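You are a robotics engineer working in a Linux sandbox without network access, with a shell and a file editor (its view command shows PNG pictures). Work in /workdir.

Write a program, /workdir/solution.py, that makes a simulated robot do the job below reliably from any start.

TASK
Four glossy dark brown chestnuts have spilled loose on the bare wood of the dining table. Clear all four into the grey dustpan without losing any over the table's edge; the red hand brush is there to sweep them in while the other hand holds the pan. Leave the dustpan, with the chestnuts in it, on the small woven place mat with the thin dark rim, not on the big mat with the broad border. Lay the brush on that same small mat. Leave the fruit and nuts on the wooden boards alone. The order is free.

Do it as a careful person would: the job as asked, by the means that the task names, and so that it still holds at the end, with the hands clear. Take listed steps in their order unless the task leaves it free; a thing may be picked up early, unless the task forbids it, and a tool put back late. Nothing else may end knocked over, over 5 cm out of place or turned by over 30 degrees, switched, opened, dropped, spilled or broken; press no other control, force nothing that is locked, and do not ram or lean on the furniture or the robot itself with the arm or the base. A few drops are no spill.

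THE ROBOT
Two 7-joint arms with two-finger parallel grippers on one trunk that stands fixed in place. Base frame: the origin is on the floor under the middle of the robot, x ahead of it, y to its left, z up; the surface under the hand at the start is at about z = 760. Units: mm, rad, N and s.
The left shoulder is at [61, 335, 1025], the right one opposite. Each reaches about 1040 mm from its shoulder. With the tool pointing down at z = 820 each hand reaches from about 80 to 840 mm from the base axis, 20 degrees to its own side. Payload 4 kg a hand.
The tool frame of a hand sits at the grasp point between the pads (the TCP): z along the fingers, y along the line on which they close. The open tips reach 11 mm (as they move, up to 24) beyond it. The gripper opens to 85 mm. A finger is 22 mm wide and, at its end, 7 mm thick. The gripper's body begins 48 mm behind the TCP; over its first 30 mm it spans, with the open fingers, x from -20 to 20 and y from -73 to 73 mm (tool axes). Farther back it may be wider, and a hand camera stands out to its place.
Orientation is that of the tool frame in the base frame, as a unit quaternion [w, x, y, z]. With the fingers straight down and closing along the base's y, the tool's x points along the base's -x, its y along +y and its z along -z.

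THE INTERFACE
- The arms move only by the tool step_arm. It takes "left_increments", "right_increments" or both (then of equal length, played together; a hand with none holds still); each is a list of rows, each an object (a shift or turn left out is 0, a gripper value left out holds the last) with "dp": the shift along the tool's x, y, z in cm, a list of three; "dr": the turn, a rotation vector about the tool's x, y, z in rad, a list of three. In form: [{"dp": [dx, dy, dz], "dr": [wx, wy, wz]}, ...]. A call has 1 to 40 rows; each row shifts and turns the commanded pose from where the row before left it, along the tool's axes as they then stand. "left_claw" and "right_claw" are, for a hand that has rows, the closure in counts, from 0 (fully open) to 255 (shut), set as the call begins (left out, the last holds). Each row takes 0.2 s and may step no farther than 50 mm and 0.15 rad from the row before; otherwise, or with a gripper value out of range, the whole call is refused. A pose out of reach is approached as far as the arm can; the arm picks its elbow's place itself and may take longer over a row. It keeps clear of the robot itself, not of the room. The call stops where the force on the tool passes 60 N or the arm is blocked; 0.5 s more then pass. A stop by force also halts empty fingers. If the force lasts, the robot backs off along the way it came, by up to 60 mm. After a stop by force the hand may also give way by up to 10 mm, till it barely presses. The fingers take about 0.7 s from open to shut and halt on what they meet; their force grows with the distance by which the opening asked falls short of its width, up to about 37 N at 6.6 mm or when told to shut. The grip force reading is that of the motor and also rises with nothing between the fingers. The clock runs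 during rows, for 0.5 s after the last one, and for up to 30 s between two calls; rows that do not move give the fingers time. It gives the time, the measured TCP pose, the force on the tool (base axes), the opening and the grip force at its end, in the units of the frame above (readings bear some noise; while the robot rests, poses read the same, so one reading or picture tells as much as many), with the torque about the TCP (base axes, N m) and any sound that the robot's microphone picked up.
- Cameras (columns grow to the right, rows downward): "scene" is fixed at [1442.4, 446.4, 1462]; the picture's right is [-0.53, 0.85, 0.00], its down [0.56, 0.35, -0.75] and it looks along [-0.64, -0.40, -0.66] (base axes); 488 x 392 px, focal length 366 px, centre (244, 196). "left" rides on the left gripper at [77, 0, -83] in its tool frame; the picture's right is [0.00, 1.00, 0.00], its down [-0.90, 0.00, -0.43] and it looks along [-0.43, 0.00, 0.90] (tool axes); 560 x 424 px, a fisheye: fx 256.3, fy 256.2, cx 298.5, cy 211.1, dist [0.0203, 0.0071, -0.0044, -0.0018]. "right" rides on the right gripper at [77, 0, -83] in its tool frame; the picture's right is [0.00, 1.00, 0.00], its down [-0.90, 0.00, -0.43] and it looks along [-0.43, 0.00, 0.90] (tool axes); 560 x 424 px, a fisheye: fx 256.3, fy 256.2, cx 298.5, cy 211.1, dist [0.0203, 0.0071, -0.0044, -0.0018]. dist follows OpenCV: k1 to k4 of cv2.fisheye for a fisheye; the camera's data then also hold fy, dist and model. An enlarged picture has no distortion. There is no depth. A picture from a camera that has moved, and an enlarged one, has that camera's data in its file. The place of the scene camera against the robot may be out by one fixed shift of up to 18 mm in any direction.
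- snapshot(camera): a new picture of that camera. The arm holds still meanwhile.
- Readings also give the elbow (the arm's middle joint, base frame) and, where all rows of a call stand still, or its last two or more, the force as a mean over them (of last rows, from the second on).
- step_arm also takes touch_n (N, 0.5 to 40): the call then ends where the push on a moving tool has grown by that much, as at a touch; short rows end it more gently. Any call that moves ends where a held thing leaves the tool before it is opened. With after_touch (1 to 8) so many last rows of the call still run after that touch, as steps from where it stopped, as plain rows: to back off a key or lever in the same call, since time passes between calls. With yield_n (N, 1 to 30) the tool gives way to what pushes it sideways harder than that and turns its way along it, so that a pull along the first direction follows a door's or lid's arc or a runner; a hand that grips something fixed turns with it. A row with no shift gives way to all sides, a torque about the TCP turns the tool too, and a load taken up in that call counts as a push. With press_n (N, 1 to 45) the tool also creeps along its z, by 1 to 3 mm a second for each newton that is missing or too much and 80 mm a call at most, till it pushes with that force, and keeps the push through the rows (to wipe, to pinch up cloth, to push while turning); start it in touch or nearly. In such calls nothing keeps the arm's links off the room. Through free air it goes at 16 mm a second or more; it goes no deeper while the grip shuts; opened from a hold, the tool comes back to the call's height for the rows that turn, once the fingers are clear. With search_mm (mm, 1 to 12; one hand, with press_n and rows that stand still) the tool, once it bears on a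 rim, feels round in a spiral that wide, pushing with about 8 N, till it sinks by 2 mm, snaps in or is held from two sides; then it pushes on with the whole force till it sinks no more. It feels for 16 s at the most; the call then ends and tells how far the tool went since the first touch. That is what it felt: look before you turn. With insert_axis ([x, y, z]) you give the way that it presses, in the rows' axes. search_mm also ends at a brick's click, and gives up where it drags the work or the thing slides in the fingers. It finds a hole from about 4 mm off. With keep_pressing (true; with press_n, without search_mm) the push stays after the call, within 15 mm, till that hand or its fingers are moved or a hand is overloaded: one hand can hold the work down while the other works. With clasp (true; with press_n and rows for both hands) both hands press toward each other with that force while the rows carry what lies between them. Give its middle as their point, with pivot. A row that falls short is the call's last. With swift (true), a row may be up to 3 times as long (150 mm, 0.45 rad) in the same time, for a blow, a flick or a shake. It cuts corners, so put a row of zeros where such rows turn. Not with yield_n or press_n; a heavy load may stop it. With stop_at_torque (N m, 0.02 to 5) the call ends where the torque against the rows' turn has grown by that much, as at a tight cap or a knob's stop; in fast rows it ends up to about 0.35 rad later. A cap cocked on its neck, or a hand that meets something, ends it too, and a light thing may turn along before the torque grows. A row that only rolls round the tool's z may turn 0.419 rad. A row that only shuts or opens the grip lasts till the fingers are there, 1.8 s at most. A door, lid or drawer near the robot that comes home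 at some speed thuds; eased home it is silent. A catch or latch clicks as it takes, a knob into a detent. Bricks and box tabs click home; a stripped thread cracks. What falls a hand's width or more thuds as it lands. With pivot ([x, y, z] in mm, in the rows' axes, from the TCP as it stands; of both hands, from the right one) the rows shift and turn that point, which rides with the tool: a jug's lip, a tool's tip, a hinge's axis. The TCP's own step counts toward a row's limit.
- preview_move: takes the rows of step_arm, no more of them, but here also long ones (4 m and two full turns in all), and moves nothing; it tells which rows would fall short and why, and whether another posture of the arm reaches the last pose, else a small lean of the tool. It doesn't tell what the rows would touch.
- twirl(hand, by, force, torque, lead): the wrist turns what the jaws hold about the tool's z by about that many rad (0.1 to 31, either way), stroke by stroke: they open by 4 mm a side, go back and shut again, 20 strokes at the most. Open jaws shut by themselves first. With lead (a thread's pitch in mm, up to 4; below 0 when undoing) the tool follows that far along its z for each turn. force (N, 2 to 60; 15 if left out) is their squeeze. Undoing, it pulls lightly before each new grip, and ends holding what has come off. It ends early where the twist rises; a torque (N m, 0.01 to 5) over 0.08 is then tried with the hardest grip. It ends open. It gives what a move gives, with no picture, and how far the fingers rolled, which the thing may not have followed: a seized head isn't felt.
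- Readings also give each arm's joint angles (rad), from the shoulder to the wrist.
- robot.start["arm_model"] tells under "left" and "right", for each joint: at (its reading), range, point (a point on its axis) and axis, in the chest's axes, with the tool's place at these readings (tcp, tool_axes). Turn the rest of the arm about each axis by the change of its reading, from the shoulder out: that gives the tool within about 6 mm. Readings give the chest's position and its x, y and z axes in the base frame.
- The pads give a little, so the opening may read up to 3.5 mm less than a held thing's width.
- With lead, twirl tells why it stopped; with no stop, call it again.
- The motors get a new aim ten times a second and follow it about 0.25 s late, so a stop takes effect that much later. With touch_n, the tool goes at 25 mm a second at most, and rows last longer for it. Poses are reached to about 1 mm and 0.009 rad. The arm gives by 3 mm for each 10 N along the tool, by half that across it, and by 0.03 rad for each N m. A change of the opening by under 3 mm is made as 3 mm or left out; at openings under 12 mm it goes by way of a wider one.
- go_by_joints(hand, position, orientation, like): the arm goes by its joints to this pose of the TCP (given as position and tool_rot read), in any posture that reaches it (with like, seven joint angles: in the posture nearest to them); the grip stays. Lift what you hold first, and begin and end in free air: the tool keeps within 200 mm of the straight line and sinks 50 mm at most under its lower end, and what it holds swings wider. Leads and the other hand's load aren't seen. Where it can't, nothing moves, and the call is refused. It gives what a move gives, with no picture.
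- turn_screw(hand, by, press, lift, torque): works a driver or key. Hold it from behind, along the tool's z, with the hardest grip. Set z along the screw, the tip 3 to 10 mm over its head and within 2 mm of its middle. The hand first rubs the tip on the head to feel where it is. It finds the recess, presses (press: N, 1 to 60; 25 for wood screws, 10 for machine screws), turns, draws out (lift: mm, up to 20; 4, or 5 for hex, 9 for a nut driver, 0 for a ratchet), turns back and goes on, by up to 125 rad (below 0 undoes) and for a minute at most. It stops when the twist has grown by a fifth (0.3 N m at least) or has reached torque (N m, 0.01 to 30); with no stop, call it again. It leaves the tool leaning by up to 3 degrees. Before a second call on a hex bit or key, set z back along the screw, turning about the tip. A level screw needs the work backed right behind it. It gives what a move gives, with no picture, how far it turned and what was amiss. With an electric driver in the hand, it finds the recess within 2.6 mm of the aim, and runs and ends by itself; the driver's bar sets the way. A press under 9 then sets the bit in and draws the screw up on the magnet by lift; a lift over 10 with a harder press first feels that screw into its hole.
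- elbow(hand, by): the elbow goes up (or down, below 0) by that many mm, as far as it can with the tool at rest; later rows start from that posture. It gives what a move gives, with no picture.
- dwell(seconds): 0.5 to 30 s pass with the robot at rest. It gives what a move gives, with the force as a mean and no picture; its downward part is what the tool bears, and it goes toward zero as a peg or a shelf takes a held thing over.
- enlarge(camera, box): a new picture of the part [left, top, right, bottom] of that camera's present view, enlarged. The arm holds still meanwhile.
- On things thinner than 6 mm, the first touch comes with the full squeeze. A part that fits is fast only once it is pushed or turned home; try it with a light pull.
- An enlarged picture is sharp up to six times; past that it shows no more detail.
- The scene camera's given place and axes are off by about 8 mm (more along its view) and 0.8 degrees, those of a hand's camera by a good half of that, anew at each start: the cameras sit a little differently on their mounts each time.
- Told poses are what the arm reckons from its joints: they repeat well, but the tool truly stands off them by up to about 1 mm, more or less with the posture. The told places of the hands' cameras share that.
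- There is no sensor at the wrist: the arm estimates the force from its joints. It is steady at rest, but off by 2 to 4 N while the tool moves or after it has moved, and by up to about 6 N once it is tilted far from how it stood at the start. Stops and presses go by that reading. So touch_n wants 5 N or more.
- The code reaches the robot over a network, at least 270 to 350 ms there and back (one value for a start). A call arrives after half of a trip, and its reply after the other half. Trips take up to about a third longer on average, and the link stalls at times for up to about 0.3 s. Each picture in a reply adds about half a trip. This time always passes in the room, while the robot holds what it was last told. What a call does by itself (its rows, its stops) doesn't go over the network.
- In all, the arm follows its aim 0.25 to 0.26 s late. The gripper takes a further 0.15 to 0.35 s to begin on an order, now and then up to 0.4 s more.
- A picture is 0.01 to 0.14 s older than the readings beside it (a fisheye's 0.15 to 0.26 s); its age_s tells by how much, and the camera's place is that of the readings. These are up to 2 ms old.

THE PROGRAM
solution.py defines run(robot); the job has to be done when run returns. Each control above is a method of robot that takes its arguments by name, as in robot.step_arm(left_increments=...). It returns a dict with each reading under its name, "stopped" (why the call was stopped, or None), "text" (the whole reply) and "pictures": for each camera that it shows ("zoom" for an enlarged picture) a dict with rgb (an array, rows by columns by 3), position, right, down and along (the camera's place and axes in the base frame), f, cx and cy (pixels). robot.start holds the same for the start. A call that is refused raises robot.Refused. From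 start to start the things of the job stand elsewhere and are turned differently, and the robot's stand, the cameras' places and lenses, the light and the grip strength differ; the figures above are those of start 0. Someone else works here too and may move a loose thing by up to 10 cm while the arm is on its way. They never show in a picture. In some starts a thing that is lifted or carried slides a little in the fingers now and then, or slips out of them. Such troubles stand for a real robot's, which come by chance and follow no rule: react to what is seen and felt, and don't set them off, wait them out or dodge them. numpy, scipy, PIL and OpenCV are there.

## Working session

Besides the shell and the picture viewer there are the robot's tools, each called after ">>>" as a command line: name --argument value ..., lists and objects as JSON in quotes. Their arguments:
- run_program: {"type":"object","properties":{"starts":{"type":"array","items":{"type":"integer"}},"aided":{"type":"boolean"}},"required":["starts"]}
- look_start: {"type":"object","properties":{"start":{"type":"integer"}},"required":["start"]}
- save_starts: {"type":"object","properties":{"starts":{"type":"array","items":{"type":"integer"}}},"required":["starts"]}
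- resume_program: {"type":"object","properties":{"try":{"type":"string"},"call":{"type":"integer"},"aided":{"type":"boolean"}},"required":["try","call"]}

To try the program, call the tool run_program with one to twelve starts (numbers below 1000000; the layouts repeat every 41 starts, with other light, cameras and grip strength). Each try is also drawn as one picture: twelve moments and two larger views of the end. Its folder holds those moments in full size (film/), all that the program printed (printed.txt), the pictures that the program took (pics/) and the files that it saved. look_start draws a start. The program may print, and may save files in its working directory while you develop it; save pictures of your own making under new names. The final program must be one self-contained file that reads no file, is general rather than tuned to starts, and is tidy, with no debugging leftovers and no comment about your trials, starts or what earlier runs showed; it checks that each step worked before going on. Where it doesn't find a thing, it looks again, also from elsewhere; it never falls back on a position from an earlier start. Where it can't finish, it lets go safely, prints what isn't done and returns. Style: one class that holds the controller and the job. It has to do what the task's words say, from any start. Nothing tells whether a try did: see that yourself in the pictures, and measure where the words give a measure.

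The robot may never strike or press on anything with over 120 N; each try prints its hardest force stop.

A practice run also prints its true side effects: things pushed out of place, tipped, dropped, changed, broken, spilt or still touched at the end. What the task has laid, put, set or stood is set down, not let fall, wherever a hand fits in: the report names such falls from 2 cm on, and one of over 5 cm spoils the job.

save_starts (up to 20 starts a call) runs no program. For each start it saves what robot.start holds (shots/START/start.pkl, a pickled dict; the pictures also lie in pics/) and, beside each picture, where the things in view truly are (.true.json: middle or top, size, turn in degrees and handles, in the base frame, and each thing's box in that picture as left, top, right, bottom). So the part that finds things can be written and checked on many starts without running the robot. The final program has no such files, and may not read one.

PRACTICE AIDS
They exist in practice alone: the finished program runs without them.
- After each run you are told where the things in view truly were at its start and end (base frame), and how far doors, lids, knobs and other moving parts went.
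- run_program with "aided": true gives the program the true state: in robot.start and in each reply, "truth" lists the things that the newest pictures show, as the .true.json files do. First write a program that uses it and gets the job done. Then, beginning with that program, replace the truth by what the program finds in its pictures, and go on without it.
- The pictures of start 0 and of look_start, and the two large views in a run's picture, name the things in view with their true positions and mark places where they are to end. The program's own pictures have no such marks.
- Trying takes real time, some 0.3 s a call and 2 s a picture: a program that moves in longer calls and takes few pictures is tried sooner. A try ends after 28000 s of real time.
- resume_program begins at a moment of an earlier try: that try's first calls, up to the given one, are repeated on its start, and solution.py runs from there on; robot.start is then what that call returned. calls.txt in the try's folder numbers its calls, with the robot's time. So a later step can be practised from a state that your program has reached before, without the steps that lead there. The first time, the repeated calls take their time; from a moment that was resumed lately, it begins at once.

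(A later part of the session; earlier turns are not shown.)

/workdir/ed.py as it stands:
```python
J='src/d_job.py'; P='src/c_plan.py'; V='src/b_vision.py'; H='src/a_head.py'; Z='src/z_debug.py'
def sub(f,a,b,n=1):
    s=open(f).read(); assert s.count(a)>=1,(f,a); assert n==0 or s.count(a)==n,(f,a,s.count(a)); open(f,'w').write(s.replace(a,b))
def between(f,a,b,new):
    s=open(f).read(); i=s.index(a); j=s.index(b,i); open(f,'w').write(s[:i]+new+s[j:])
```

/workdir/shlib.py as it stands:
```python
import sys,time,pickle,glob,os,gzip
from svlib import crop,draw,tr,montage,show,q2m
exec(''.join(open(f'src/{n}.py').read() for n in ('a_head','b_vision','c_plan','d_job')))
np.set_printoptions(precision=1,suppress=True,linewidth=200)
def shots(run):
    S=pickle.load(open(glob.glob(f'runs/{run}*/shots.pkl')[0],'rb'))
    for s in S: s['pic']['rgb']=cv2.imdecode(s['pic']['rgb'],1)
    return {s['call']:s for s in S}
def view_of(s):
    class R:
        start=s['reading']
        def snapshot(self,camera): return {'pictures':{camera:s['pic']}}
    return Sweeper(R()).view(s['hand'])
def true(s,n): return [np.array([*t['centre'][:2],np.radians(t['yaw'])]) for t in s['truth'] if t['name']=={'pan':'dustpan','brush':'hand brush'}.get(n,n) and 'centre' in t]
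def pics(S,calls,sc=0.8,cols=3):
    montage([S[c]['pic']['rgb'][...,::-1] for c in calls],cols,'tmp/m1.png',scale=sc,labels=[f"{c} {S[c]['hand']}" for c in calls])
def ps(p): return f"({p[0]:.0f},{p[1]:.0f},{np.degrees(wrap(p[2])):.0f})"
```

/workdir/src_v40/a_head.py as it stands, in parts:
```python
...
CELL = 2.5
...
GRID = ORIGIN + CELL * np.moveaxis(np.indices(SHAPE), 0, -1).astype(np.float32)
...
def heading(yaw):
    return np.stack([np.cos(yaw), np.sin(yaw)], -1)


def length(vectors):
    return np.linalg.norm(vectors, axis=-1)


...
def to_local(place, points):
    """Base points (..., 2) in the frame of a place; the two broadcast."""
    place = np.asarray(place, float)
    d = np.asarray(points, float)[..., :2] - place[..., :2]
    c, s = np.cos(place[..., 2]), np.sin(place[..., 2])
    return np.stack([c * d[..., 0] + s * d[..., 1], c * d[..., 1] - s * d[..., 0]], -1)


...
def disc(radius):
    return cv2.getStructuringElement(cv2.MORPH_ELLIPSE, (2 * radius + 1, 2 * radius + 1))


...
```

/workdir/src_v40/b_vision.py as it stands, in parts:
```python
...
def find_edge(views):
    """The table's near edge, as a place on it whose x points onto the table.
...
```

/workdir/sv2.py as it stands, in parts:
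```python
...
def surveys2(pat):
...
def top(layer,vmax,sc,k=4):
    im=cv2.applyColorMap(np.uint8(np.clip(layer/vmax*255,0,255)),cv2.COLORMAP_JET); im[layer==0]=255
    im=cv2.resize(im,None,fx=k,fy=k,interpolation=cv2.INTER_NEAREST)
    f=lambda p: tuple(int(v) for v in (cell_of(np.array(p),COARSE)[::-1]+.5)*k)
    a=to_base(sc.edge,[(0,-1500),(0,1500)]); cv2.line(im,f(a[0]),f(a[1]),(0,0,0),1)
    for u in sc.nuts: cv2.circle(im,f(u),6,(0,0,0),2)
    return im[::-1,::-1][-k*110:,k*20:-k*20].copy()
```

```bash
cd /workdir && sed -n 381,720p src/c_plan.py; cat src/z_debug.py
```

```text
    """Legs that bring a thing to its goal, the other one making way or freeing its hand."""
    thing, other, goal = things[name], things[OTHER[name]], goals[name]

    def arrived(grip, _, is_end):
        fits = goal.grip is None or same_grip(grip, goal.grip)
        return np.where(is_end & fits, 0, np.inf)

    def plan(beside, hands_beside):
        space = make_space(scene, balls_of(beside) if beside else ())
        return plan_legs(space, thing, free_grips(thing, hands_beside), goal.place, arrived)

    legs = plan(other, other)
    if legs and len(legs) <= 3:
        return legs
    wished = plan(None, other) or (other.grip and plan(None, None))
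    if not wished or (legs and len(legs) <= len(wished) + 1):
        return legs
    swept = make_space(scene, np.concatenate([
        balls_of(changed(thing, place=place, grip=leg.grip))
        for leg in wished for place in trace(leg.path, 60.0)]))
    needed = {leg.grip.hand for leg in wished}
    later = make_space(scene, balls_of(changed(thing, place=goal.place, grip=goal.grip)))
    next_grips = [grip for grip in free_grips(other, goal) if grip.work]

    def aside(grip, places, is_end):
        stays = rest_room(swept, other.look, places)
        if grip.hand not in needed:
            stays = np.minimum(stays, arm_room(swept, grip, places))
        handy = np.max([arm_room(later, own, places) for own in next_grips], 0) > 10
        return (60 * (toll(thing_room(swept, other.look, places)[0] - 15, 30) + toll(stays, 20))
                + np.where(is_end, 0, 300) + REGRIP * (not grip.work and grip.hand not in needed)
                + 3 * REGRIP * ~handy)

    first = plan_legs(make_space(scene, balls_of(thing)), other, free_grips(other, thing),
                      goals[OTHER[name]].place, aside)
    if not first:
        return legs
    first[-1].leave = first[-1].grip.hand in needed
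    other = after(things, first)[OTHER[name]]
    second = plan(other, other)
    return first + second if second else legs


def plan_rest(scene, things, name):
    """The leg that takes a held thing to where it can be left; none if it can be left as it is.

    A brush that has drooped may fall over, so it gets room on both sides if there is any.
    """
    thing = things[name]
    space = make_space(scene, balls_of(things[OTHER[name]]))
    for spare in (50, 0) if thing.look == "brush" and thing.sag > DROOP else (0,):
        def room(places):
            spots = np.array([in_frame(places, 0, y, 0) for y in (-spare, 0, spare)])
            return np.minimum(rest_room(space, thing.look, spots),
                              thing_room(space, thing.look, spots)[0]).min(0)

        legs = [] if room(thing.place) > 0 else plan_legs(
            space, thing, [], thing.place, lambda _grip, spots, _is_end: 60 * toll(room(spots), 20))
        if legs is not None:
            return legs
    return None


def plan_draw_out(scene, things):
    """The leg that takes the brush out of the pan by its mouth; none if it isn't in there."""
    pan, brush = things["pan"], things["brush"]
    x, y = to_local(pan.place, to_base(brush.place, BODIES[brush.look].balls[:, :2])).T
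    inside = (x > PAN_BACK) & (x < PAN_LIP + 15) & (np.abs(y) < PAN_SIDE)
    head = BODIES[brush.look].balls[:, 0] >= 0
    if not (inside & head).any():
        return []
    out = (PAN_LIP + 55 - x[head].min()) * np.append(heading(pan.place[2]), 0)
    path, space = np.array([brush.place, brush.place + out]), make_space(scene, balls_of(pan))
    grip = brush.grip or max(free_grips(brush, pan), key=lambda grip: min(
        arm_room(space, grip, line(*path)).min(), 20) - 0.02 * grip.cost)
    return [SimpleNamespace(grip=grip, path=path, leave=False)]


def same_grip(a, b):
    if a is None or b is None:
        return a is b
    return all(np.array_equal(value, vars(b)[key]) for key, value in vars(a).items())


def plan_in_turn(scene, things, goals, first):
    """Legs that bring one thing to its goal, then the other, and so on till both are there."""
    def there(thing, goal):
        return way_between(thing.place, goal.place) < 1 and same_grip(thing.grip, goal.grip)

    legs = []
    for name in (first, OTHER[first]) * 2:
        if not there(after(things, legs)[name], goals[name]):
            more = plan_bring(scene, after(things, legs), name, goals)
            if not more:
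                return None
            more[-1].leave = goals[name].grip is None
            legs += more
    return legs if all(there(t, goals[name]) for name, t in after(things, legs).items()) else None


def effort(legs):
    return sum(150 + REGRIP * leg.leave + way_between(leg.path[1:], leg.path[:-1]).sum()
               for leg in legs)


def plan_goals(scene, things, goals):
    """Legs that bring pan and brush to their goals; a goal without a grip is to be left there."""
    plans = [plan_in_turn(scene, things, goals, "pan")]
    if plans[0] is None or len(plans[0]) > 2:
        plans.append(plan_in_turn(scene, things, goals, "brush"))
    return min((legs for legs in plans if legs is not None), key=effort, default=None)


def in_frame(frames, x, y, yaw):
    """Places given in the frames of other places; all broadcast."""
    frames = np.asarray(frames, float)
    c, s = np.cos(frames[..., 2]), np.sin(frames[..., 2])
    return np.stack(np.broadcast_arrays(frames[..., 0] + c * x - s * y,
                                        frames[..., 1] + s * x + c * y, frames[..., 2] + yaw), -1)


def work_grips(space, thing, places):
    """For each row of places, the cheapest working grip that holds the thing at all of them."""
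    grips = [grip for grip in BODIES[thing.look].grips
             if grip.work and (grip.hand == space.brush_hand) == (grip.name == "brush")]
    costs = np.array([
        60 * toll(arm_room(space, grip, places).min(-1), 25)
        + (0 if same_grip(grip, thing.grip) else grip.cost + REGRIP * bool(thing.grip))
        for grip in grips])
    return costs.min(0), np.array(grips, object)[costs.argmin(0)]


def rate_strokes(space, brush, frames, first, last, across, side):
    """Strokes along the -x of frames: the brush's face from first to last, its middle at across.

    Gives each one's places, cost and grip, and which chestnuts it takes along. A brush that
    lies on its side goes bristles first wherever it can.
    """
    along = first[:, None] + (last - first)[:, None] * np.linspace(0, 1, 7)
    places = in_frame(frames[:, None], along + BODIES[brush.look].face,
                      (across - side * HEAD)[:, None], side[:, None] * np.pi / 2)
    room, nut_room, inland = thing_room(space, brush.look, places)
    cost, grips = work_grips(space, brush, places)
    cost += 60 * (toll(room.min(1), 30) + toll(nut_room[:, 0] - 7, 8)) + 0.5 * (first - last)
    cost += 200 * ramp(inland, 40, -20).mean(1) + 2000 * (side == -BODIES[brush.look].side)

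    x, y = np.moveaxis(to_local(frames[:, None], space.nuts), -1, 0)
    off = np.abs(y - across[:, None])
    met = (x < first[:, None] + 15) & (x > last[:, None] - 25) & (off < 100)
    taken = met & (off < 57)
    start = on_table(space, space.nuts)
    ends = in_frame(frames[:, None], last[:, None] - NUT_RADIUS, y, 0)
    inward = -np.cos(frames[:, 2:] - space.edge[2])
    danger = (80 * toll(on_table(space, ends) - np.minimum(start, 70), 40)
              + 60 * toll(sample(space.flats[0], ends, COARSE) - 10, 70)
              + 900 * ramp(start, 70, 30) * ramp(inward, 0.5, 0) + 200 * ramp(off, 35, 57))
    cost += np.where(met, danger + ~taken * (300 + 900 * ramp(start, 90, 40)), 0).sum(1)
    return places, cost, grips, taken


def rate_pans(space, pan, places):
    """The cost and the grip of holding the pan at places, ready for chestnuts."""
    room, nut_room, _ = thing_room(space, "pan", places)
    cost, grips = work_grips(space, pan, places[:, None])
    way = way_between(places, pan.place)
    cost += np.where(way < 1, 0, 300 + 0.5 * way + 60 * (toll(room, 30) + toll(nut_room - 8, 15)))
    lip = to_base(places, [(PAN_LIP, -70), (PAN_LIP, 70)])
    front = to_base(places, [(x, y) for x in (PAN_LIP, 120, 70) for y in (-PAN_SIDE, 0, PAN_SIDE)])
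    cost += 60 * toll(on_table(space, lip).min(-1), 40)
    cost += 250 * ((on_mat(space, front).max(-1) > -5) & (on_mat(space, lip).min(-1) < 5))
    return cost, grips


def rate_sweeps(space, things, pans, x, y):
    """Sweeps into the pan at these places, of a chestnut at x and y in its frame."""
    cost, pan_grips = rate_pans(space, things["pan"], pans)
    fit = np.repeat(np.flatnonzero(np.isfinite(cost) & (np.abs(y) < 56) & (x > DEEP)), 2)
    pans, cost, pan_grips, x, y = (value[fit] for value in (pans, cost, pan_grips, x, y))
    strokes, extra, grips, taken = rate_strokes(
        space, things["brush"], pans, np.maximum(x + BEHIND, PAN_LIP + 35), np.full(len(x), DEEP),
        np.clip(y - np.clip(y, -30, 30), -14, 14), np.resize([1, -1], len(x)))
    cost += extra + 2 * np.abs(y)
    return [SimpleNamespace(cost=cost[k] - 300 * max(taken[k].sum() - 1, 0), inside=True,
                            pan=pans[k], pan_grip=pan_grips[k], stroke=strokes[k], grip=grips[k],
                            taken=taken[k], direction=-heading(pans[k, 2]))
            for k in np.flatnonzero(np.isfinite(cost))]


def direct_sweeps(space, things):
    nuts = space.nuts
    index, yaw, gap, offset = (axis.ravel() for axis in np.meshgrid(
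        np.arange(len(nuts)), np.arange(24) * np.pi / 12, [55, 100, 160, 240], [-30, 0, 30]))
    pans = in_frame(np.column_stack([nuts[index], yaw]), -PAN_LIP - gap, offset, 0)
    pans = np.concatenate([[things["pan"].place] * len(nuts), pans])
    return rate_sweeps(space, things, pans,
                       *to_local(pans, nuts[np.append(np.arange(len(nuts)), index)]).T)


def gathering_sweeps(space, things):
    """Strokes that only bring a chestnut in front of the pan, or nearer to there."""
    pans = np.concatenate([[things["pan"].place], lattice(space, 50.0)])
    mouth = PAN_LIP + 110
    ready = rate_sweeps(space, things, pans, np.full(len(pans), mouth), np.zeros(len(pans)))
    if not ready:
        return []
    mouths = to_base([way.pan for way in ready], [(mouth, 0)])[:, 0]
    index, yaw, far, across, side = (axis.ravel() for axis in np.meshgrid(
        np.arange(len(space.nuts)), np.arange(24) * np.pi / 12, [60.0, 110, 170, 240, 320],
        [-55.0, -30, 0, 30, 55], [1, -1]))
    frames = np.column_stack([space.nuts[index], yaw])
    strokes, cost, grips, taken = rate_strokes(
        space, things["brush"], frames, np.full(len(far), BEHIND), NUT_RADIUS - far, across, side)
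    ways = []
    for k in np.flatnonzero(np.isfinite(cost)):
        left = length(mouths - in_frame(frames[k], -far[k], 0, 0)[:2])
        rest = np.array([way.cost for way in ready]) + 5 * np.maximum(left - 25, 0)
        rest[left > length(mouths - frames[k, :2]) - 40] = np.inf
        for best in np.argsort(rest)[:2]:
            ways.append(changed(ready[best], cost=250 + cost[k] + rest[best], stroke=strokes[k],
                                grip=grips[k], taken=taken[k], inside=False,
                                direction=-heading(yaw[k])))
    return [way for way in ways if np.isfinite(way.cost)]


def keeps_apart(things, way):
    """Whether the brush and its arm stay clear of the pan and its arm all through a stroke."""
    still = balls_of(changed(things["pan"], place=way.pan, grip=way.pan_grip))
    moving = balls_of(changed(things["brush"], place=way.stroke, grip=way.grip))
    apart = length(moving[..., None, :3] - still[:, :3]) - moving[..., None, 3] - still[:, 3]
    brush, pan = (len(BODIES[things[name].look].balls) for name in ("brush", "pan"))
    ahead = to_base(way.stroke[-1], [(10, 0), (HEAD, 0), (110, 0)]) + 40 * way.direction
    pushed = (nearest(still[:pan], ahead) - still[:pan, 3]).min()
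    return apart[:, brush:, pan:].min() > 30 and (way.inside or min(apart.min(), pushed - 15) > 15)


def plan_sweep(scene, things):
    """The next stroke, and the legs that make pan and brush ready for it; None if there is none."""
    spaces = [changed(make_space(scene), brush_hand=hand) for hand in HANDS]
    ways = []
    for sweeps in (direct_sweeps, gathering_sweeps):
        if all(way.cost > 600 or not keeps_apart(things, way) for way in ways):
            ways += [way for space in spaces for way in sweeps(space, things)]
    tried = []
    for way in sorted(ways, key=lambda way: way.cost):
        if any(way_between(way.pan, old.pan) + way_between(way.stroke[0], old.stroke[0]) < 120
               for old in tried) or not keeps_apart(things, way):
            continue
        legs = plan_goals(scene, things, {
            "pan": SimpleNamespace(place=way.pan, grip=way.pan_grip),
            "brush": SimpleNamespace(place=way.stroke[0], grip=way.grip)})
        if legs is not None:
            return way, legs
        tried.append(way)
        if len(tried) == 8:
            break
    return None


def mat_places(space, thing):
    """Places for a thing that lie wholly on the mat, the cheapest first, and their costs."""
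    local = all_places(np.arange(-260, 261, 10.0), np.arange(-170, 171, 10.0))
    places = np.concatenate([[thing.place], in_frame(space.mat, *local.T)])
    margin = mat_margin(space, thing.look, places)
    places, margin = places[margin > 8], margin[margin > 8]
    way = way_between(places, thing.place)
    holds = [60 * toll(arm_room(space, grip, places), 25) + grip.cost * (grip is not thing.grip)
             + (0 if grip is thing.grip else 2 * REGRIP if thing.grip else 0)
             for grip in free_grips(thing, None) + ([thing.grip] if thing.grip else [])]
    cost = np.where((way < 1) & (thing.grip is None), -2000,
                    np.min(holds, 0) + 0.5 * way + 150 * toll(margin - 8, 30))
    order = np.argsort(cost)[:np.isfinite(cost).sum()]
    return places[order], cost[order]


def mat_margin(space, look, places):
    return on_mat(space, to_base(places, np.concatenate([p for _, p in LOOKS[look]]))).min(-1)


def plan_tidy(scene, things):
    """Legs that leave pan and brush on the mat, side by side; None if there are none."""
    space = make_space(scene)
    (pans, pan_cost), (brushes, brush_cost) = (mat_places(space, things[name]) for name in OTHER)
    pans, pan_cost = (value[::len(pans) // 500 + 1] for value in (pans, pan_cost))
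    brushes, brush_cost = (value[:6000][::min(len(brushes), 6000) // 1500 + 1]
                           for value in (brushes, brush_cost))
    points = to_base(brushes, BODIES[things["brush"].look].balls)
    cost = np.empty((len(pans), len(brushes)))
    for row, pan in enumerate(pans):
        local = to_local(pan, points)
        apart = np.min([length(np.maximum(np.abs(local - middle) - half, 0)) for middle, half in
                        (((64, 0), (108, PAN_SIDE)), ((-107, 0), (65, 11)))], 0) - points[..., 3]
        cost[row] = pan_cost[row] + brush_cost + 100 * toll(apart.min(-1) - 20, 40)
    for _ in range(8):
        if not np.isfinite(cost).any():
            break
        row, column = np.unravel_index(cost.argmin(), cost.shape)
        legs = plan_goals(scene, things, {
            "pan": SimpleNamespace(place=pans[row], grip=None),
            "brush": SimpleNamespace(place=brushes[column], grip=None)})
        if legs is not None:
            return legs
        unlike = way_between(pans, pans[row])[:, None] + way_between(brushes, brushes[column])
        cost[unlike < 120] = np.inf
    return None


def plan_drag(scene, things, home):
    """How to press on a free spot of the mat, and the path that drags the mat home by it."""
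    shift, spin = home[:2] - scene.mat[:2], wrap(2 * (home[2] - scene.mat[2])) / 2
    starts = in_frame(scene.mat, *all_places(np.arange(-250, 251, 20), np.arange(-160, 161, 20)).T)
    x, y = (starts[:, :2] - scene.mat[:2]).T
    turns = (x * shift[1] - y * shift[0]) / (MAT_SIZE @ MAT_SIZE / 12)
    ends = starts + np.column_stack([shift[0] - turns * y, shift[1] + turns * x, turns])
    beside = make_space(scene, np.concatenate([balls_of(thing) for thing in things.values()]))
    grips, space = make_grips("mat", [((0, 0, 30), 0, (0, 0.3), 0, 0, False)]), make_space(scene)
    rooms = [np.minimum(arm_room(beside, grip, starts), arm_room(space, grip, ends))
             for grip in grips]
    costs = toll(np.array(rooms), 25) + 10 * np.abs(turns - spin)
    number, best = np.unravel_index(costs.argmin(), costs.shape)
    return (grips[number], line(starts[best], ends[best])) if np.isfinite(costs.min()) else None


def plan_topple(scene, things):
    """The hand and the poses that roll the upturned brush by its bristles onto a free side."""
    place, space = things["brush"].place, make_space(scene, balls_of(things["pan"]))
    rolls = np.linspace(0, 1.05, 15)
    c, s = np.cos(rolls), np.sin(rolls)
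    ways = []
    for side, look in ((1, "brush, bristles left"), (-1, "brush, bristles right")):
        room, nuts, inland = thing_room(space, look, in_frame(place, 0, 45 * side, 0))
        cost = 9 * ramp(min(room, nuts), 30, -30) + toll(inland - 10, 60)
        positions = to_base(place, np.column_stack(
            [np.full(15, 35), side * (14 - 14 * c + 54 * s), TABLE + 54 * c + 22 * s]))
        turns = turn(np.outer(-side * rolls, [*heading(place[2]), 0]))
        for hand, yaw, tilt in itertools.product(HANDS, (0, np.pi), (0, 0.35, 0.7)):
            rotations = turns @ upright(place[2] + yaw, tilt)
            slack = pose_room(space, hand, positions, rotations, 55).min()
            ways.append((cost + toll(slack, 40) + tilt, hand, list(zip(positions, rotations))))
    cost, hand, poses = min(ways, key=lambda way: way[0])
    return (hand, poses) if np.isfinite(cost) else None


# ======== debug wrapper (development builds only)
import pickle, time, traceback
_log = open('log.txt', 'w'); _shots = []; _times = {}; _calls = open('moves.txt', 'w')
def _ps(p): return f"({p[0]:.0f},{p[1]:.0f},{np.degrees(wrap(p[2])):.0f})"
def _gs(g): return f"{g.name}:{g.hand[0]}{tuple(int(x) for x in g.point[:2])}{'+' if abs(g.yaw)<.1 else '-' if g.yaw>3 else '>'}{g.tilt}"
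def _L(s, *a): print(f"[{s.reading['time_s']:.0f} c{s.robot.n}]", *a, file=_log, flush=True)
class _Robot:
    def __init__(s, r): s.r = r; s.start = r.start; s.Refused = r.Refused; s.n = 0; s.truth = {}; s.job = None
    def __getattr__(s, k):
        def call(**a):
            t0 = time.time(); out = getattr(s.r, k)(**a); s.n += 1; _times[k] = _times.get(k, 0) + round(time.time() - t0, 1)
            if k == 'step_arm':
                h = 'left' if 'left_increments' in a else 'right'
                print(s.n, out['time_s'], f'r{time.time()-t0:.1f}', h, len(a[h+'_increments']), a.get('touch_n', ''), out[h+'_position'], 'F', out[h+'_ft_force'], out[h+'_wrist_torque'], out[h+'_finger_gap'], (out['stopped'] or '')[:50], file=_calls, flush=True)
            if out.get('stopped') and 'as much as was asked' not in out['stopped']: print(f'   c{s.n} STOP', out['stopped'], file=_log)
            if k == 'preview_move' and 'every row' not in out['text']: print('   PREVIEW', out['text'][:260], file=_log)
            if k == 'snapshot':
                j = s.job; pic = dict(out['pictures'][a['camera']]); pic['rgb'] = cv2.imencode('.png', pic['rgb'])[1]
                s.truth = out.get('truth') or []
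                _shots.append(dict(call=s.n, hand=a['camera'], pic=pic, truth=s.truth, reading={k: v for k, v in j.reading.items() if k not in ('pictures', 'truth')},
                                   things={n: changed(t) for n, t in j.things.items()}, nuts=None if j.scene is None else j.scene.nuts.copy()))
            return out
        return call
def _state(s):
    o = ' '.join(f"{t.look}{_ps(t.place)}" for t in s.things.values())
    if s.scene is not None: o += ' nuts ' + ' '.join(f'({x:.0f},{y:.0f})' for x, y in s.scene.nuts) + ' load ' + ' '.join(f'({x:.0f},{y:.0f})' for x, y in s.things['pan'].load)
    return o
def _err(s, names):
    o = ''
    for n in names:
        for t in s.robot.truth:
            if t['name'] == {'pan': 'dustpan', 'brush': 'hand brush'}[n] and 'centre' in t:
                T = np.array([*t['centre'][:2], np.radians(t['yaw'])]); e = to_local(T, s.things[n].place)
                o += f" E{n}({e[0]:.0f},{e[1]:.0f},{np.degrees(wrap(s.things[n].place[2]-T[2])):.1f} z{t['centre'][2]:.0f} t{t.get('tilt')})"
    T = np.array([t['centre'][:2] for t in s.robot.truth if t['name'] == 'chestnut' and 'centre' in t]).reshape(-1, 2)
    if len(T): o += ' Enuts ' + ' '.join(f'{d:.0f}' for d in nearest(s.scene.nuts, T))
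    return o
def _wrap(name, before=None, after=None):
    f = getattr(Sweeper, name)
    def g(s, *a, **k):
        if before and not (name == 'follow' and not a[0]): _L(s, name, before(s, *a))
        try: r = f(s, *a, **k)
        except Exception as e:
            if not getattr(e, 'seen', 0): _L(s, 'EXC in', name, repr(e)[:300], '|', _state(s)); e.seen = 1
            raise
        if after: _L(s, name, after(s, r, *a, **k))
        return r
    setattr(Sweeper, name, g)
_wrap('survey', None, lambda s, r: _state(s) + ' mat' + _ps(s.scene.mat) + ' edge' + _ps(s.scene.edge))
_wrap('glance', None, lambda s, r, **n: f"{'ok' if r else 'CHANGED'} {_state(s).split(' nuts')[1]}" + _err(s, n))
_wrap('take', lambda s, g: _gs(g) + _ps(s.things[g.name].place))
_wrap('carry', None, lambda s, r, t, p: t.look + ' ' + ''.join(_ps(x) for x in p[1:]) + f" j{np.round(s.reading[t.grip.hand+'_joint angles'],1)}")
_wrap('stroke', lambda s, w, t: f"{'IN' if w.inside else 'gather'} {w.taken.sum()} cost {w.cost:.0f} {_ps(w.stroke[0])}->{_ps(w.stroke[-1])}", lambda s, r, w, t: f"sag {s.things['brush'].sag:.1f}")
_wrap('follow', lambda s, legs: ''.join((l.grip.name[0].upper() if l.grip.hand == 'left' else l.grip.name[0]) + '.' * l.leave for l in legs))
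_wrap('look_at', lambda s, p: np.round(p))
_wrap('lower', None, lambda s, r, t: f"{'ok' if r else 'WRONG'} sag {t.sag:.1f}")
_wrap('let_go', lambda s: '')
_wrap('work')
_wrap('drag_mat', lambda s: _ps(s.scene.mat) + _ps(s.mat_home), lambda s, r: 'done')
_wrap('release', lambda s, t: f'{t.look} sag {t.sag:.0f}')
_wrap('topple_brush', lambda s: '', lambda s, r: 'done')
_plans = []
def _keep(f):
    def g(scene, things, *a):
        t0 = time.time(); state = (f.__name__, changed(scene, field=np.int8(np.clip(scene.field[:34], -5, 120)), refused=list(scene.refused)), {n: changed(t) for n, t in things.items()})
        r = f(scene, things, *a); _plans.append(state)
        if r is None or time.time() - t0 > 20: print(f'   {f.__name__} #{len(_plans)-1} {"NONE" if r is None else ""} {time.time()-t0:.0f}s', file=_log, flush=True)
        return r
    return g
plan_sweep, plan_tidy = _keep(plan_sweep), _keep(plan_tidy)
def run(robot):
    r = _Robot(robot); r.job = Sweeper(r); t0 = time.time()
    try: r.job.run()
    except Exception: traceback.print_exc(file=_log); print(traceback.format_exc()[-600:])
    finally:
        pickle.dump(_shots, open('shots.pkl', 'wb'))
        import gzip; pickle.dump(_plans, gzip.open('plans.pkl.gz', 'wb'))
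        _L(r.job, f'END real {time.time()-t0:.0f}s pictures {len(_shots)} mem {__import__("resource").getrusage(0).ru_maxrss//1024} ' + ' '.join(f'{k} {v:.0f}' for k, v in _times.items()))
```

```bash
cd /workdir && cat sv2.py; ls runs | tail -12; ls runs/040_start12317; grep -n "survey" runs/040_start123*/log.txt | cut -c1-260
```

```text
from shlib import *
import re
def surveys2(pat):
    for d in sorted(glob.glob(f'runs/{pat}')):
        S=shots(d[5:]); a=0; n=0
        for l in open(d+'/log.txt'):
            m=re.match(r'\[\d+ c(\d+)\] (survey|let_go|work)',l)
            if m and m[2]=='let_go': a=int(m[1])
            elif m and m[2]=='survey':
                n+=1; P=lambda k: np.array([float(v) for v in re.search(k+r'\((.*?)\)',l)[1].split(',')])*[1,1,np.pi/180]
                look=re.search(r'(brush[^(]*)\(',l)[1]
                nuts=np.array([[float(v) for v in t.split(',')] for t in re.findall(r'\((.*?)\)',l.split('nuts')[1].split('load')[0])]).reshape(-1,2)
                yield d[5:]+f'#{n}',[S[c] for c in sorted(S) if a<c<=int(m[1])],SimpleNamespace(edge=P('edge'),mat=P('mat'),nuts=nuts,things=[('pan',P('pan')),(look,P(look)),('mat',P('mat'))]+[('chestnut',(*u,0)) for u in nuts])
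def top(layer,vmax,sc,k=4):
    im=cv2.applyColorMap(np.uint8(np.clip(layer/vmax*255,0,255)),cv2.COLORMAP_JET); im[layer==0]=255
    im=cv2.resize(im,None,fx=k,fy=k,interpolation=cv2.INTER_NEAREST)
    f=lambda p: tuple(int(v) for v in (cell_of(np.array(p),COARSE)[::-1]+.5)*k)
    a=to_base(sc.edge,[(0,-1500),(0,1500)]); cv2.line(im,f(a[0]),f(a[1]),(0,0,0),1)
    for u in sc.nuts: cv2.circle(im,f(u),6,(0,0,0),2)
    return im[::-1,::-1][-k*110:,k*20:-k*20].copy()
036_start1044
037_start1044
038_start1044
039_start1044
040_start12310
040_start12313
040_start12315
040_start12316
040_start12317
040_start12319
040_start12322
040_start12324
calls.txt
film
film.png
log.txt
moves.txt
pics
plans.pkl.gz
printed.txt
shots.pkl
solution.py
runs/040_start12310/log.txt:1:[39 c19] survey pan(988,-276,176) brush(768,-19,-180) nuts (750,-80) (722,-205) (720,-362) (692,-305) load  mat(814,231,0) edge(487,-1,-0)
runs/040_start12310/log.txt:49:[372 c148] survey pan(856,213,15) brush(605,228,-90) nuts  load (69,-29) (68,36) (39,8) (74,3) mat(814,231,180) edge(487,-1,-0)
runs/040_start12313/log.txt:1:[38 c19] survey pan(994,-160,97) brush(580,3,156) nuts (565,-180) (700,-255) (708,-510) (642,-222) load  mat(804,282,0) edge(487,-1,-0)
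runs/040_start12313/log.txt:55:[399 c163] survey pan(862,261,-1) brush(616,273,75) nuts  load (50,32) (46,-28) (75,30) (76,-30) mat(804,282,0) edge(490,-1,-0)
runs/040_start12315/log.txt:1:[36 c19] survey pan(875,-243,-2) brush(675,-26,-8) nuts (555,-520) (682,-460) (605,-428) (640,-275) load  mat(811,234,0) edge(487,1,0)
runs/040_start12315/log.txt:55:[388 c167] survey pan(881,206,0) brush(632,236,75) nuts  load (79,61) (54,-4) (92,-1) (64,29) mat(811,234,0) edge(487,3,0)
runs/040_start12316/log.txt:1:[37 c19] survey pan(937,-213,179) brush(772,-21,180) nuts (675,-132) (688,-318) (738,-160) (670,-372) load  mat(810,230,-0) edge(485,-1,-0)
runs/040_start12316/log.txt:14:[144 c63] survey pan(942,-211,-180) brush(577,-453,-60) nuts (675,-132) (688,-318) (670,-372) (738,-160) load  mat(811,231,0) edge(485,-1,-0)
runs/040_start12316/log.txt:62:[461 c194] survey pan(863,211,-1) brush(604,231,90) nuts  load (79,33) (60,-33) (85,-47) (82,-15) mat(811,231,0) edge(485,-1,-0)
runs/040_start12317/log.txt:4:[59 c26] survey pan(633,-885,115) brush(376,-473,57) nuts (508,-610) (305,-838) (265,-645) (272,-460) load  mat(777,-380,135) edge(346,-344,-45)
runs/040_start12317/log.txt:90:[550 c239] survey pan(792,-333,-44) brush(610,-408,135) nuts (270,-455) load (74,-46) (78,25) (76,-9) mat(777,-380,135) edge(343,-342,-45)
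runs/040_start12317/log.txt:149:[941 c399] survey pan(723,-302,-80) brush(410,-322,-135) nuts (408,-435) load (78,21) (70,-51) (70,-13) mat(777,-380,-45) edge(316,-453,-55)
runs/040_start12317/log.txt:224:[1275 c567] survey pan(799,-356,-45) brush(715,-514,-46) nuts  load (62,-56) (71,16) (48,-7) (73,-28) mat(778,-380,135) edge(346,-344,-45)
runs/040_start12319/log.txt:4:[61 c26] survey pan(781,-798,121) brush(541,-518,-165) nuts (352,-685) (440,-320) (518,-330) (268,-510) load  mat(879,-268,135) edge(347,-342,-45)
runs/040_start12319/log.txt:73:[429 c195] survey pan(650,-247,-61) brush(418,-398,76) nuts (540,-412) (492,-335) (520,-330) load (73,-29) mat(879,-268,135) edge(347,-342,-45)
runs/040_start12319/log.txt:132:[786 c351] survey pan(883,-314,-30) brush(777,-133,15) nuts  load (46,-21) (75,33) (81,-21) (81,8) mat(880,-268,135) edge(347,-342,-45)
runs/040_start12322/log.txt:4:[59 c26] survey pan(806,704,-143) brush(421,510,49) nuts (435,400) (548,325) (765,145) (710,315) load  mat(411,811,45) edge(380,384,45)
runs/040_start12322/log.txt:121:[771 c317] survey pan(457,834,45) brush(276,670,-44) nuts  load (15,-38) (66,3) (81,-29) (42,-33) mat(410,810,45) edge(380,384,45)
runs/040_start12324/log.txt:3:[58 c25] survey pan(689,-883,126) brush(577,-444,131) nuts (390,-570) (480,-468) (248,-562) (420,-375) load  mat(808,-332,-45) edge(347,-342,-45)
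runs/040_start12324/log.txt:102:[643 c264] survey pan(401,-647,46) brush(724,-329,-41) nuts (635,-452) (250,-560) load (48,-15) (78,-3) mat(808,-332,-44) edge(347,-342,-45)
runs/040_start12324/log.txt:169:[1032 c434] survey pan(816,-287,-44) brush(647,-358,136) nuts  load (73,12) (69,-48) (46,-21) (75,-15) mat(808,-332,135) edge(347,-342,-45)
```

```bash
cd /workdir && cat shlib.py && cat > tmp/e1.py <<'EOF'
from sv2 import *
ims=[]
for name,sh,sc in surveys2('040_start12317'):
    views=[view_of(s) for s in sh]
    floor = wood = 0
    for view in views:
        weight = np.float32(view.weight) * (view.weight > 0.25) * (view.depth > 0.3)
        floor += weight * (view.hue > 0.56)
        wood += weight * (view.hue > 0.3) * (view.hue < 0.5)
    v=(floor / (floor + wood + 0.05))
    print(name,len(views),find_edge(views))
    ims.append(top(v[::4,::4],1,sc,2))
cv2.imwrite('tmp/m1.png',np.vstack([np.hstack(ims[:2]),np.hstack(ims[2:4])]))
EOF
python3 - < tmp/e1.py
```

```text
import sys,time,pickle,glob,os,gzip
from svlib import crop,draw,tr,montage,show,q2m
exec(''.join(open(f'src/{n}.py').read() for n in ('a_head','b_vision','c_plan','d_job')))
np.set_printoptions(precision=1,suppress=True,linewidth=200)
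def shots(run):
    S=pickle.load(open(glob.glob(f'runs/{run}*/shots.pkl')[0],'rb'))
    for s in S: s['pic']['rgb']=cv2.imdecode(s['pic']['rgb'],1)
    return {s['call']:s for s in S}
def view_of(s):
    class R:
        start=s['reading']
        def snapshot(self,camera): return {'pictures':{camera:s['pic']}}
    return Sweeper(R()).view(s['hand'])
def true(s,n): return [np.array([*t['centre'][:2],np.radians(t['yaw'])]) for t in s['truth'] if t['name']=={'pan':'dustpan','brush':'hand brush'}.get(n,n) and 'centre' in t]
def pics(S,calls,sc=0.8,cols=3):
    montage([S[c]['pic']['rgb'][...,::-1] for c in calls],cols,'tmp/m1.png',scale=sc,labels=[f"{c} {S[c]['hand']}" for c in calls])
def ps(p): return f"({p[0]:.0f},{p[1]:.0f},{np.degrees(wrap(p[2])):.0f})"
040_start12317#1 15 [ 347.7 -345.3   -0.8]
040_start12317#2 15 [ 347.7 -345.3   -0.8]
040_start12317#3 15 [ 326.9 -432.9   -0.9]
040_start12317#4 13 [ 345.9 -343.5   -0.8]
```

View /workdir/tmp/m1.png

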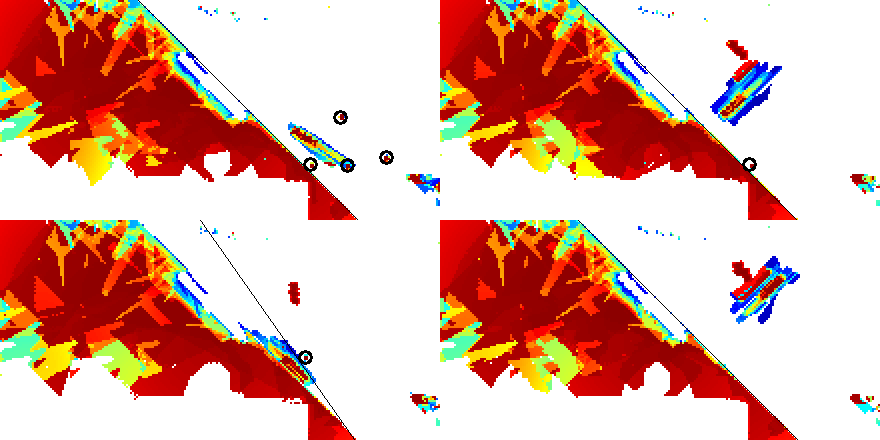

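```bash
cd /workdir && cat > tmp/e2.py <<'EOF'
from sv2 import *
def find_edge2(views):
    floor = wood = 0
    for view in views:
        red = cv2.dilate(np.uint8(view.red > 0.5), disc(2)) > 0
        weight = np.float32(view.weight) * (view.weight > 0.25) * (view.depth > 0.3) * ~red
        floor += weight * (view.hue > 0.56)
        wood += weight * (view.hue > 0.3) * (view.hue < 0.5)
    seen = (floor > 0) & (length(GRID) < 1100)
    points, votes = GRID[seen], (floor / (floor + wood + 0.05))[seen]
    step = np.repeat([-4, 0, 1], [24, 1, 24])
    def best_line(yaw):
        bands = np.clip(np.rint(points @ heading(yaw) / CELL), 0, 500).astype(int)
        response = np.convolve(np.bincount(bands, votes, 501), step, "same")[80:400]
        return response.max(), (80 + response.argmax()) * CELL
    yaw = max(np.arange(-1.4, 1.41, 0.03), key=lambda a: best_line(a)[0])
    yaw = max(yaw + np.arange(-0.04, 0.041, 0.004), key=lambda a: best_line(a)[0])
    return np.array([*(best_line(yaw)[1] * heading(yaw)), yaw])
for name,sh,sc in surveys2('040_start123*'):
    views=[view_of(s) for s in sh]
    ins=to_local(sc.edge,GRID)[...,0]
    h=np.concatenate([v.hue[(v.weight>0.25)&(ins<-30)&(v.depth>0.3)] for v in views]).astype(float)
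    print(name,len(views),ps(find_edge(views)),ps(find_edge2(views)),np.round(np.percentile(h,[5,25,50,75,95,99]),2).tolist())
EOF
python3 - < tmp/e2.py
```

```text
040_start12310#1 12 (487,-1,-0) (487,-1,-0) [0.4, 0.61, 0.64, 0.67, 0.69, 0.7]
040_start12310#2 12 (487,-1,-0) (487,-1,-0) [0.41, 0.61, 0.64, 0.67, 0.69, 0.7]
040_start12313#1 12 (487,-1,-0) (487,-1,-0) [0.4, 0.61, 0.64, 0.67, 0.7, 0.72]
040_start12313#2 12 (490,-1,-0) (490,-1,-0) [0.41, 0.62, 0.64, 0.67, 0.7, 0.72]
040_start12315#1 12 (487,1,0) (487,1,0) [0.41, 0.62, 0.65, 0.67, 0.7, 0.72]
040_start12315#2 12 (487,3,0) (487,3,0) [0.41, 0.62, 0.65, 0.68, 0.7, 0.72]
040_start12316#1 12 (485,-1,-0) (485,-1,-0) [0.41, 0.61, 0.64, 0.67, 0.69, 0.71]
040_start12316#2 12 (485,-1,-0) (485,-1,-0) [0.41, 0.61, 0.64, 0.67, 0.69, 0.71]
040_start12316#3 12 (485,-1,-0) (485,-1,-0) [0.42, 0.62, 0.64, 0.67, 0.69, 0.71]
040_start12317#1 15 (348,-345,-45) (351,-346,-45) [0.38, 0.49, 0.61, 0.64, 0.68, 0.7]
040_start12317#2 15 (348,-345,-45) (348,-345,-45) [0.38, 0.48, 0.61, 0.65, 0.68, 0.7]
040_start12317#3 15 (327,-433,-53) (348,-345,-45) [0.34, 0.41, 0.57, 0.63, 0.68, 0.71]
040_start12317#4 13 (346,-344,-45) (346,-344,-45) [0.37, 0.46, 0.61, 0.65, 0.68, 0.7]
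040_start12319#1 15 (347,-342,-45) (347,-342,-45) [0.38, 0.49, 0.61, 0.65, 0.68, 0.72]
040_start12319#2 14 (347,-342,-45) (347,-342,-45) [0.38, 0.47, 0.61, 0.65, 0.69, 0.73]
040_start12319#3 13 (347,-342,-45) (347,-342,-45) [0.38, 0.46, 0.61, 0.65, 0.68, 0.73]
040_start12322#1 15 (380,384,45) (380,384,45) [0.38, 0.6, 0.64, 0.67, 0.7, 0.72]
040_start12322#2 13 (380,384,45) (380,384,45) [0.37, 0.6, 0.64, 0.67, 0.7, 0.72]
040_start12324#1 14 (347,-342,-45) (347,-342,-45) [0.37, 0.47, 0.61, 0.65, 0.7, 0.74]
040_start12324#2 15 (347,-342,-45) (347,-342,-45) [0.37, 0.46, 0.61, 0.65, 0.7, 0.74]
040_start12324#3 13 (347,-342,-45) (347,-342,-45) [0.37, 0.46, 0.61, 0.65, 0.7, 0.74]
```

```bash
cd /workdir && cat > tmp/x.py <<'EOF'
from ed import *
sub(V,'''        weight = np.float32(view.weight) * (view.weight > 0.25) * (view.depth > 0.3)
        floor += weight''','''        brush = cv2.dilate(np.uint8(view.red > 0.5), disc(2)) > 0
        weight = np.float32(view.weight) * (view.weight > 0.25) * (view.depth > 0.3) * ~brush
        floor += weight''')
EOF
python3 - < tmp/x.py; sed -n 60,103p runs/040_start12324/log.txt | cut -c1-250
```

```text
[372 c147] stroke IN 1 cost 831 (654,-644,-180)->(654,-462,-180)
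[389 c153] carry brush (653,-591,-180) j[-0.4  1.2 -0.3  0.5  0.2  1.5  0.3]
[389 c153] stroke sag 0.8
[389 c155] glance ok  (410,-390) (242,-578) load (45,-5) (75,-2)
[389 c155] follow P.b.Bp
[407 c158] carry pan (775,-275,-60) j[ 0.3  1.3 -0.7  0.9  0.4  0.4  0.4]
[412 c160] lower ok sag 0.6
[412 c160] release pan sag 1
[431 c167] carry brush (475,-525,-135)(475,-425,-105) j[-0.5  0.6 -0.6  1.8  0.5  0.9  1. ]
[437 c169] lower ok sag 0.5
[437 c169] release brush sag 0
[448 c173] take brush:l(-54, 0)+0.7(475,-425,-105)
[458 c177] glance ok  (422,-385) (242,-578) load (45,-5) (75,-2)
[467 c181] glance ok  (422,-385) (242,-578) load (45,-5) (75,-2)
[473 c184] carry brush (475,-350,-105)(389,-265,-105) j[ 0.3  0.9 -0.7  1.5 -0.2  0.5  1.3]
[473 c184] take pan:r(-85, 0)+0.35(776,-275,-60)
[482 c188] glance ok  (422,-385) (242,-578) load (45,-9) (70,-10)
[491 c192] glance ok  (422,-385) (242,-578) load (45,-9) (70,-10)
[506 c196] carry pan (400,-650,45) j[-1.8  1.1 -1.2  1.6  0.7  1.1  1.3]
[510 c198] lower ok sag 1.1
[510 c200] glance ok  (242,-578) (420,-382) load (49,-1) (71,-13)
[510 c200] stroke gather 1 cost 3288 (389,-265,-105)->(569,-314,-105)
[526 c206] carry brush (541,-306,-105) j[ 0.4  1.2 -0.6  0.8 -0.2  0.9  1.3]
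[526 c206] stroke sag 0.0
[526 c208] glance ok  (570,-432) (242,-578) load (49,-1) (71,-13)
[526 c208] follow B
[533 c211] carry brush (600,-350,-60)(586,-374,-45) j[ 1.1  1.   0.3  1.1 -0.4  0.4  0. ]
[538 c213] lower ok sag 0.5
[538 c215] EXC in glance RuntimeError("a chestnut isn't where it was") | pan(400,-651,45) brush(586,-374,-45) nuts (242,-578) load (49,-1) (71,-13)
[538 c215] let_go 
[544 c218] EXC in carry RuntimeError("the left hand didn't get there: None") | pan(400,-651,45) brush(573,-430,-45) nuts (242,-578) load (49,-1) (71,-13)
[548 c220] lower WRONG sag -2.0
[554 c223] carry brush (650,-375,-45) j[ 1.   1.1  0.3  0.9 -0.3  0.5  0.1]
[560 c225] lower WRONG sag -2.0
[565 c228] carry brush (700,-325,-45) j[ 0.9  1.1  0.2  0.9 -0.4  0.5  0.2]
[571 c230] lower WRONG sag -2.0
[574 c232] lower WRONG sag -2.0
[574 c232] release brush sag -2
[582 c235] release pan sag 1
[620 c257] look_at [ 210. -720.]
[630 c260] look_at [ 260. -470.]
[639 c262] look_at [ 260. -310.]
[643 c264] survey pan(401,-647,46) brush(724,-329,-41) nuts (635,-452) (250,-560) load (48,-15) (78,-3) mat(808,-332,-44) edge(347,-342,-45)
[643 c264] follow pB
```

```bash
cd /workdir && awk '$1>=209 && $1<=236' runs/040_start12324/moves.txt | cut -c1-200; cat > tmp/e3.py <<'EOF'
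from shlib import *
S=shots('040_start12324')
pics(S,[c for c in (207,208,214,215) if c in S],0.9,2)
EOF
python3 - < tmp/e3.py
```

```text
210 529.3 r3.2 left 2  [554.5, -254.3, 854.0] F [0.4, -1.5, -1.7] [0.37, 0.11, 0.06] 22.1 
211 532.6 r10.4 left 12  [548.8, -335.6, 853.7] F [-1.1, -0.5, -2.8] [0.01, 0.04, 0.34] 22.1 
212 534.0 r5.0 left 3  [548.5, -335.9, 851.1] F [-2.0, -0.4, -0.9] [-0.01, -0.13, 0.35] 22.1 
213 537.8 r12.1 left 19 6 [548.0, -335.5, 825.5] F [-1.2, -0.4, 2.3] [0.06, -0.03, 0.31] 22.1 stopped in row 15 (left hand): the force on the to
217 541.5 r6.8 left 5  [548.7, -335.2, 854.3] F [-1.7, -1.5, -1.8] [0.18, 0.01, 0.45] 22.1 
218 543.5 r8.4 left 6  [535.0, -392.0, 845.4] F [-2.6, -0.3, 7.8] [-0.5, -0.37, 0.23] 22.1 
219 545.2 r6.3 left 4  [536.1, -387.4, 832.5] F [-1.6, -0.4, 0.8] [-0.2, -0.18, 0.2] 22.1 
220 548.5 r11.7 left 12 6 [535.4, -391.8, 815.7] F [-2.1, -0.1, 6.0] [0.04, -0.04, 0.29] 22.1 
222 551.0 r6.2 left 6  [534.8, -392.5, 847.2] F [-1.0, -0.7, -2.7] [0.04, 0.11, 0.24] 22.1 
223 554.2 r10.2 left 8  [611.4, -336.9, 851.9] F [-0.8, -1.1, -1.9] [0.26, 0.0, 0.32] 22.1 
224 555.7 r4.4 left 3  [611.4, -337.1, 849.4] F [-1.4, -0.9, -1.5] [0.22, 0.08, 0.47] 22.1 
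225 560.1 r14.5 left 18 6 [611.6, -337.1, 819.0] F [-1.8, -0.3, 3.1] [-0.04, -0.13, 0.45] 22.1 
227 562.7 r6.8 left 6  [612.0, -336.3, 849.0] F [-1.0, 0.2, -3.2] [-0.09, 0.09, 0.12] 22.1 
228 564.7 r6.2 left 6  [662.0, -287.4, 852.2] F [-1.8, -0.4, -1.3] [0.19, 0.03, 0.32] 22.1 
229 566.2 r4.4 left 3  [661.8, -287.2, 848.6] F [-1.6, -0.2, -1.1] [0.16, 0.12, 0.33] 22.1 
230 570.6 r13.7 left 18 6 [662.6, -287.9, 819.2] F [-2.6, -0.2, 3.8] [0.16, -0.03, 0.5] 22.1 
231 572.0 r4.8 left 3  [662.7, -288.3, 819.0] F [-2.0, -0.8, 6.3] [0.08, -0.02, 0.52] 22.1 
232 573.5 r4.9 left 3 6 [662.9, -288.6, 819.0] F [-2.2, 0.6, 8.6] [-0.19, -0.16, 0.41] 22.1 
233 577.1 r10.4 left 5  [662.6, -288.2, 819.1] F [-1.5, -0.9, 1.1] [0.01, -0.07, 0.48] 27.5 
234 579.6 r7.2 left 5  [662.6, -288.2, 819.1] F [-1.6, -1.0, 1.1] [0.02, -0.06, 0.47] 62.8 
235 581.8 r6.2 left 7  [666.1, -291.5, 1011.3] F [-0.6, -0.5, 0.4] [-0.04, 0.08, 0.3] 62.4 
236 584.1 r4.9 right 5  [340.3, -711.1, 804.7] F [-2.0, 0.9, -0.6] [-0.06, -0.15, -0.09] 27.9 
```

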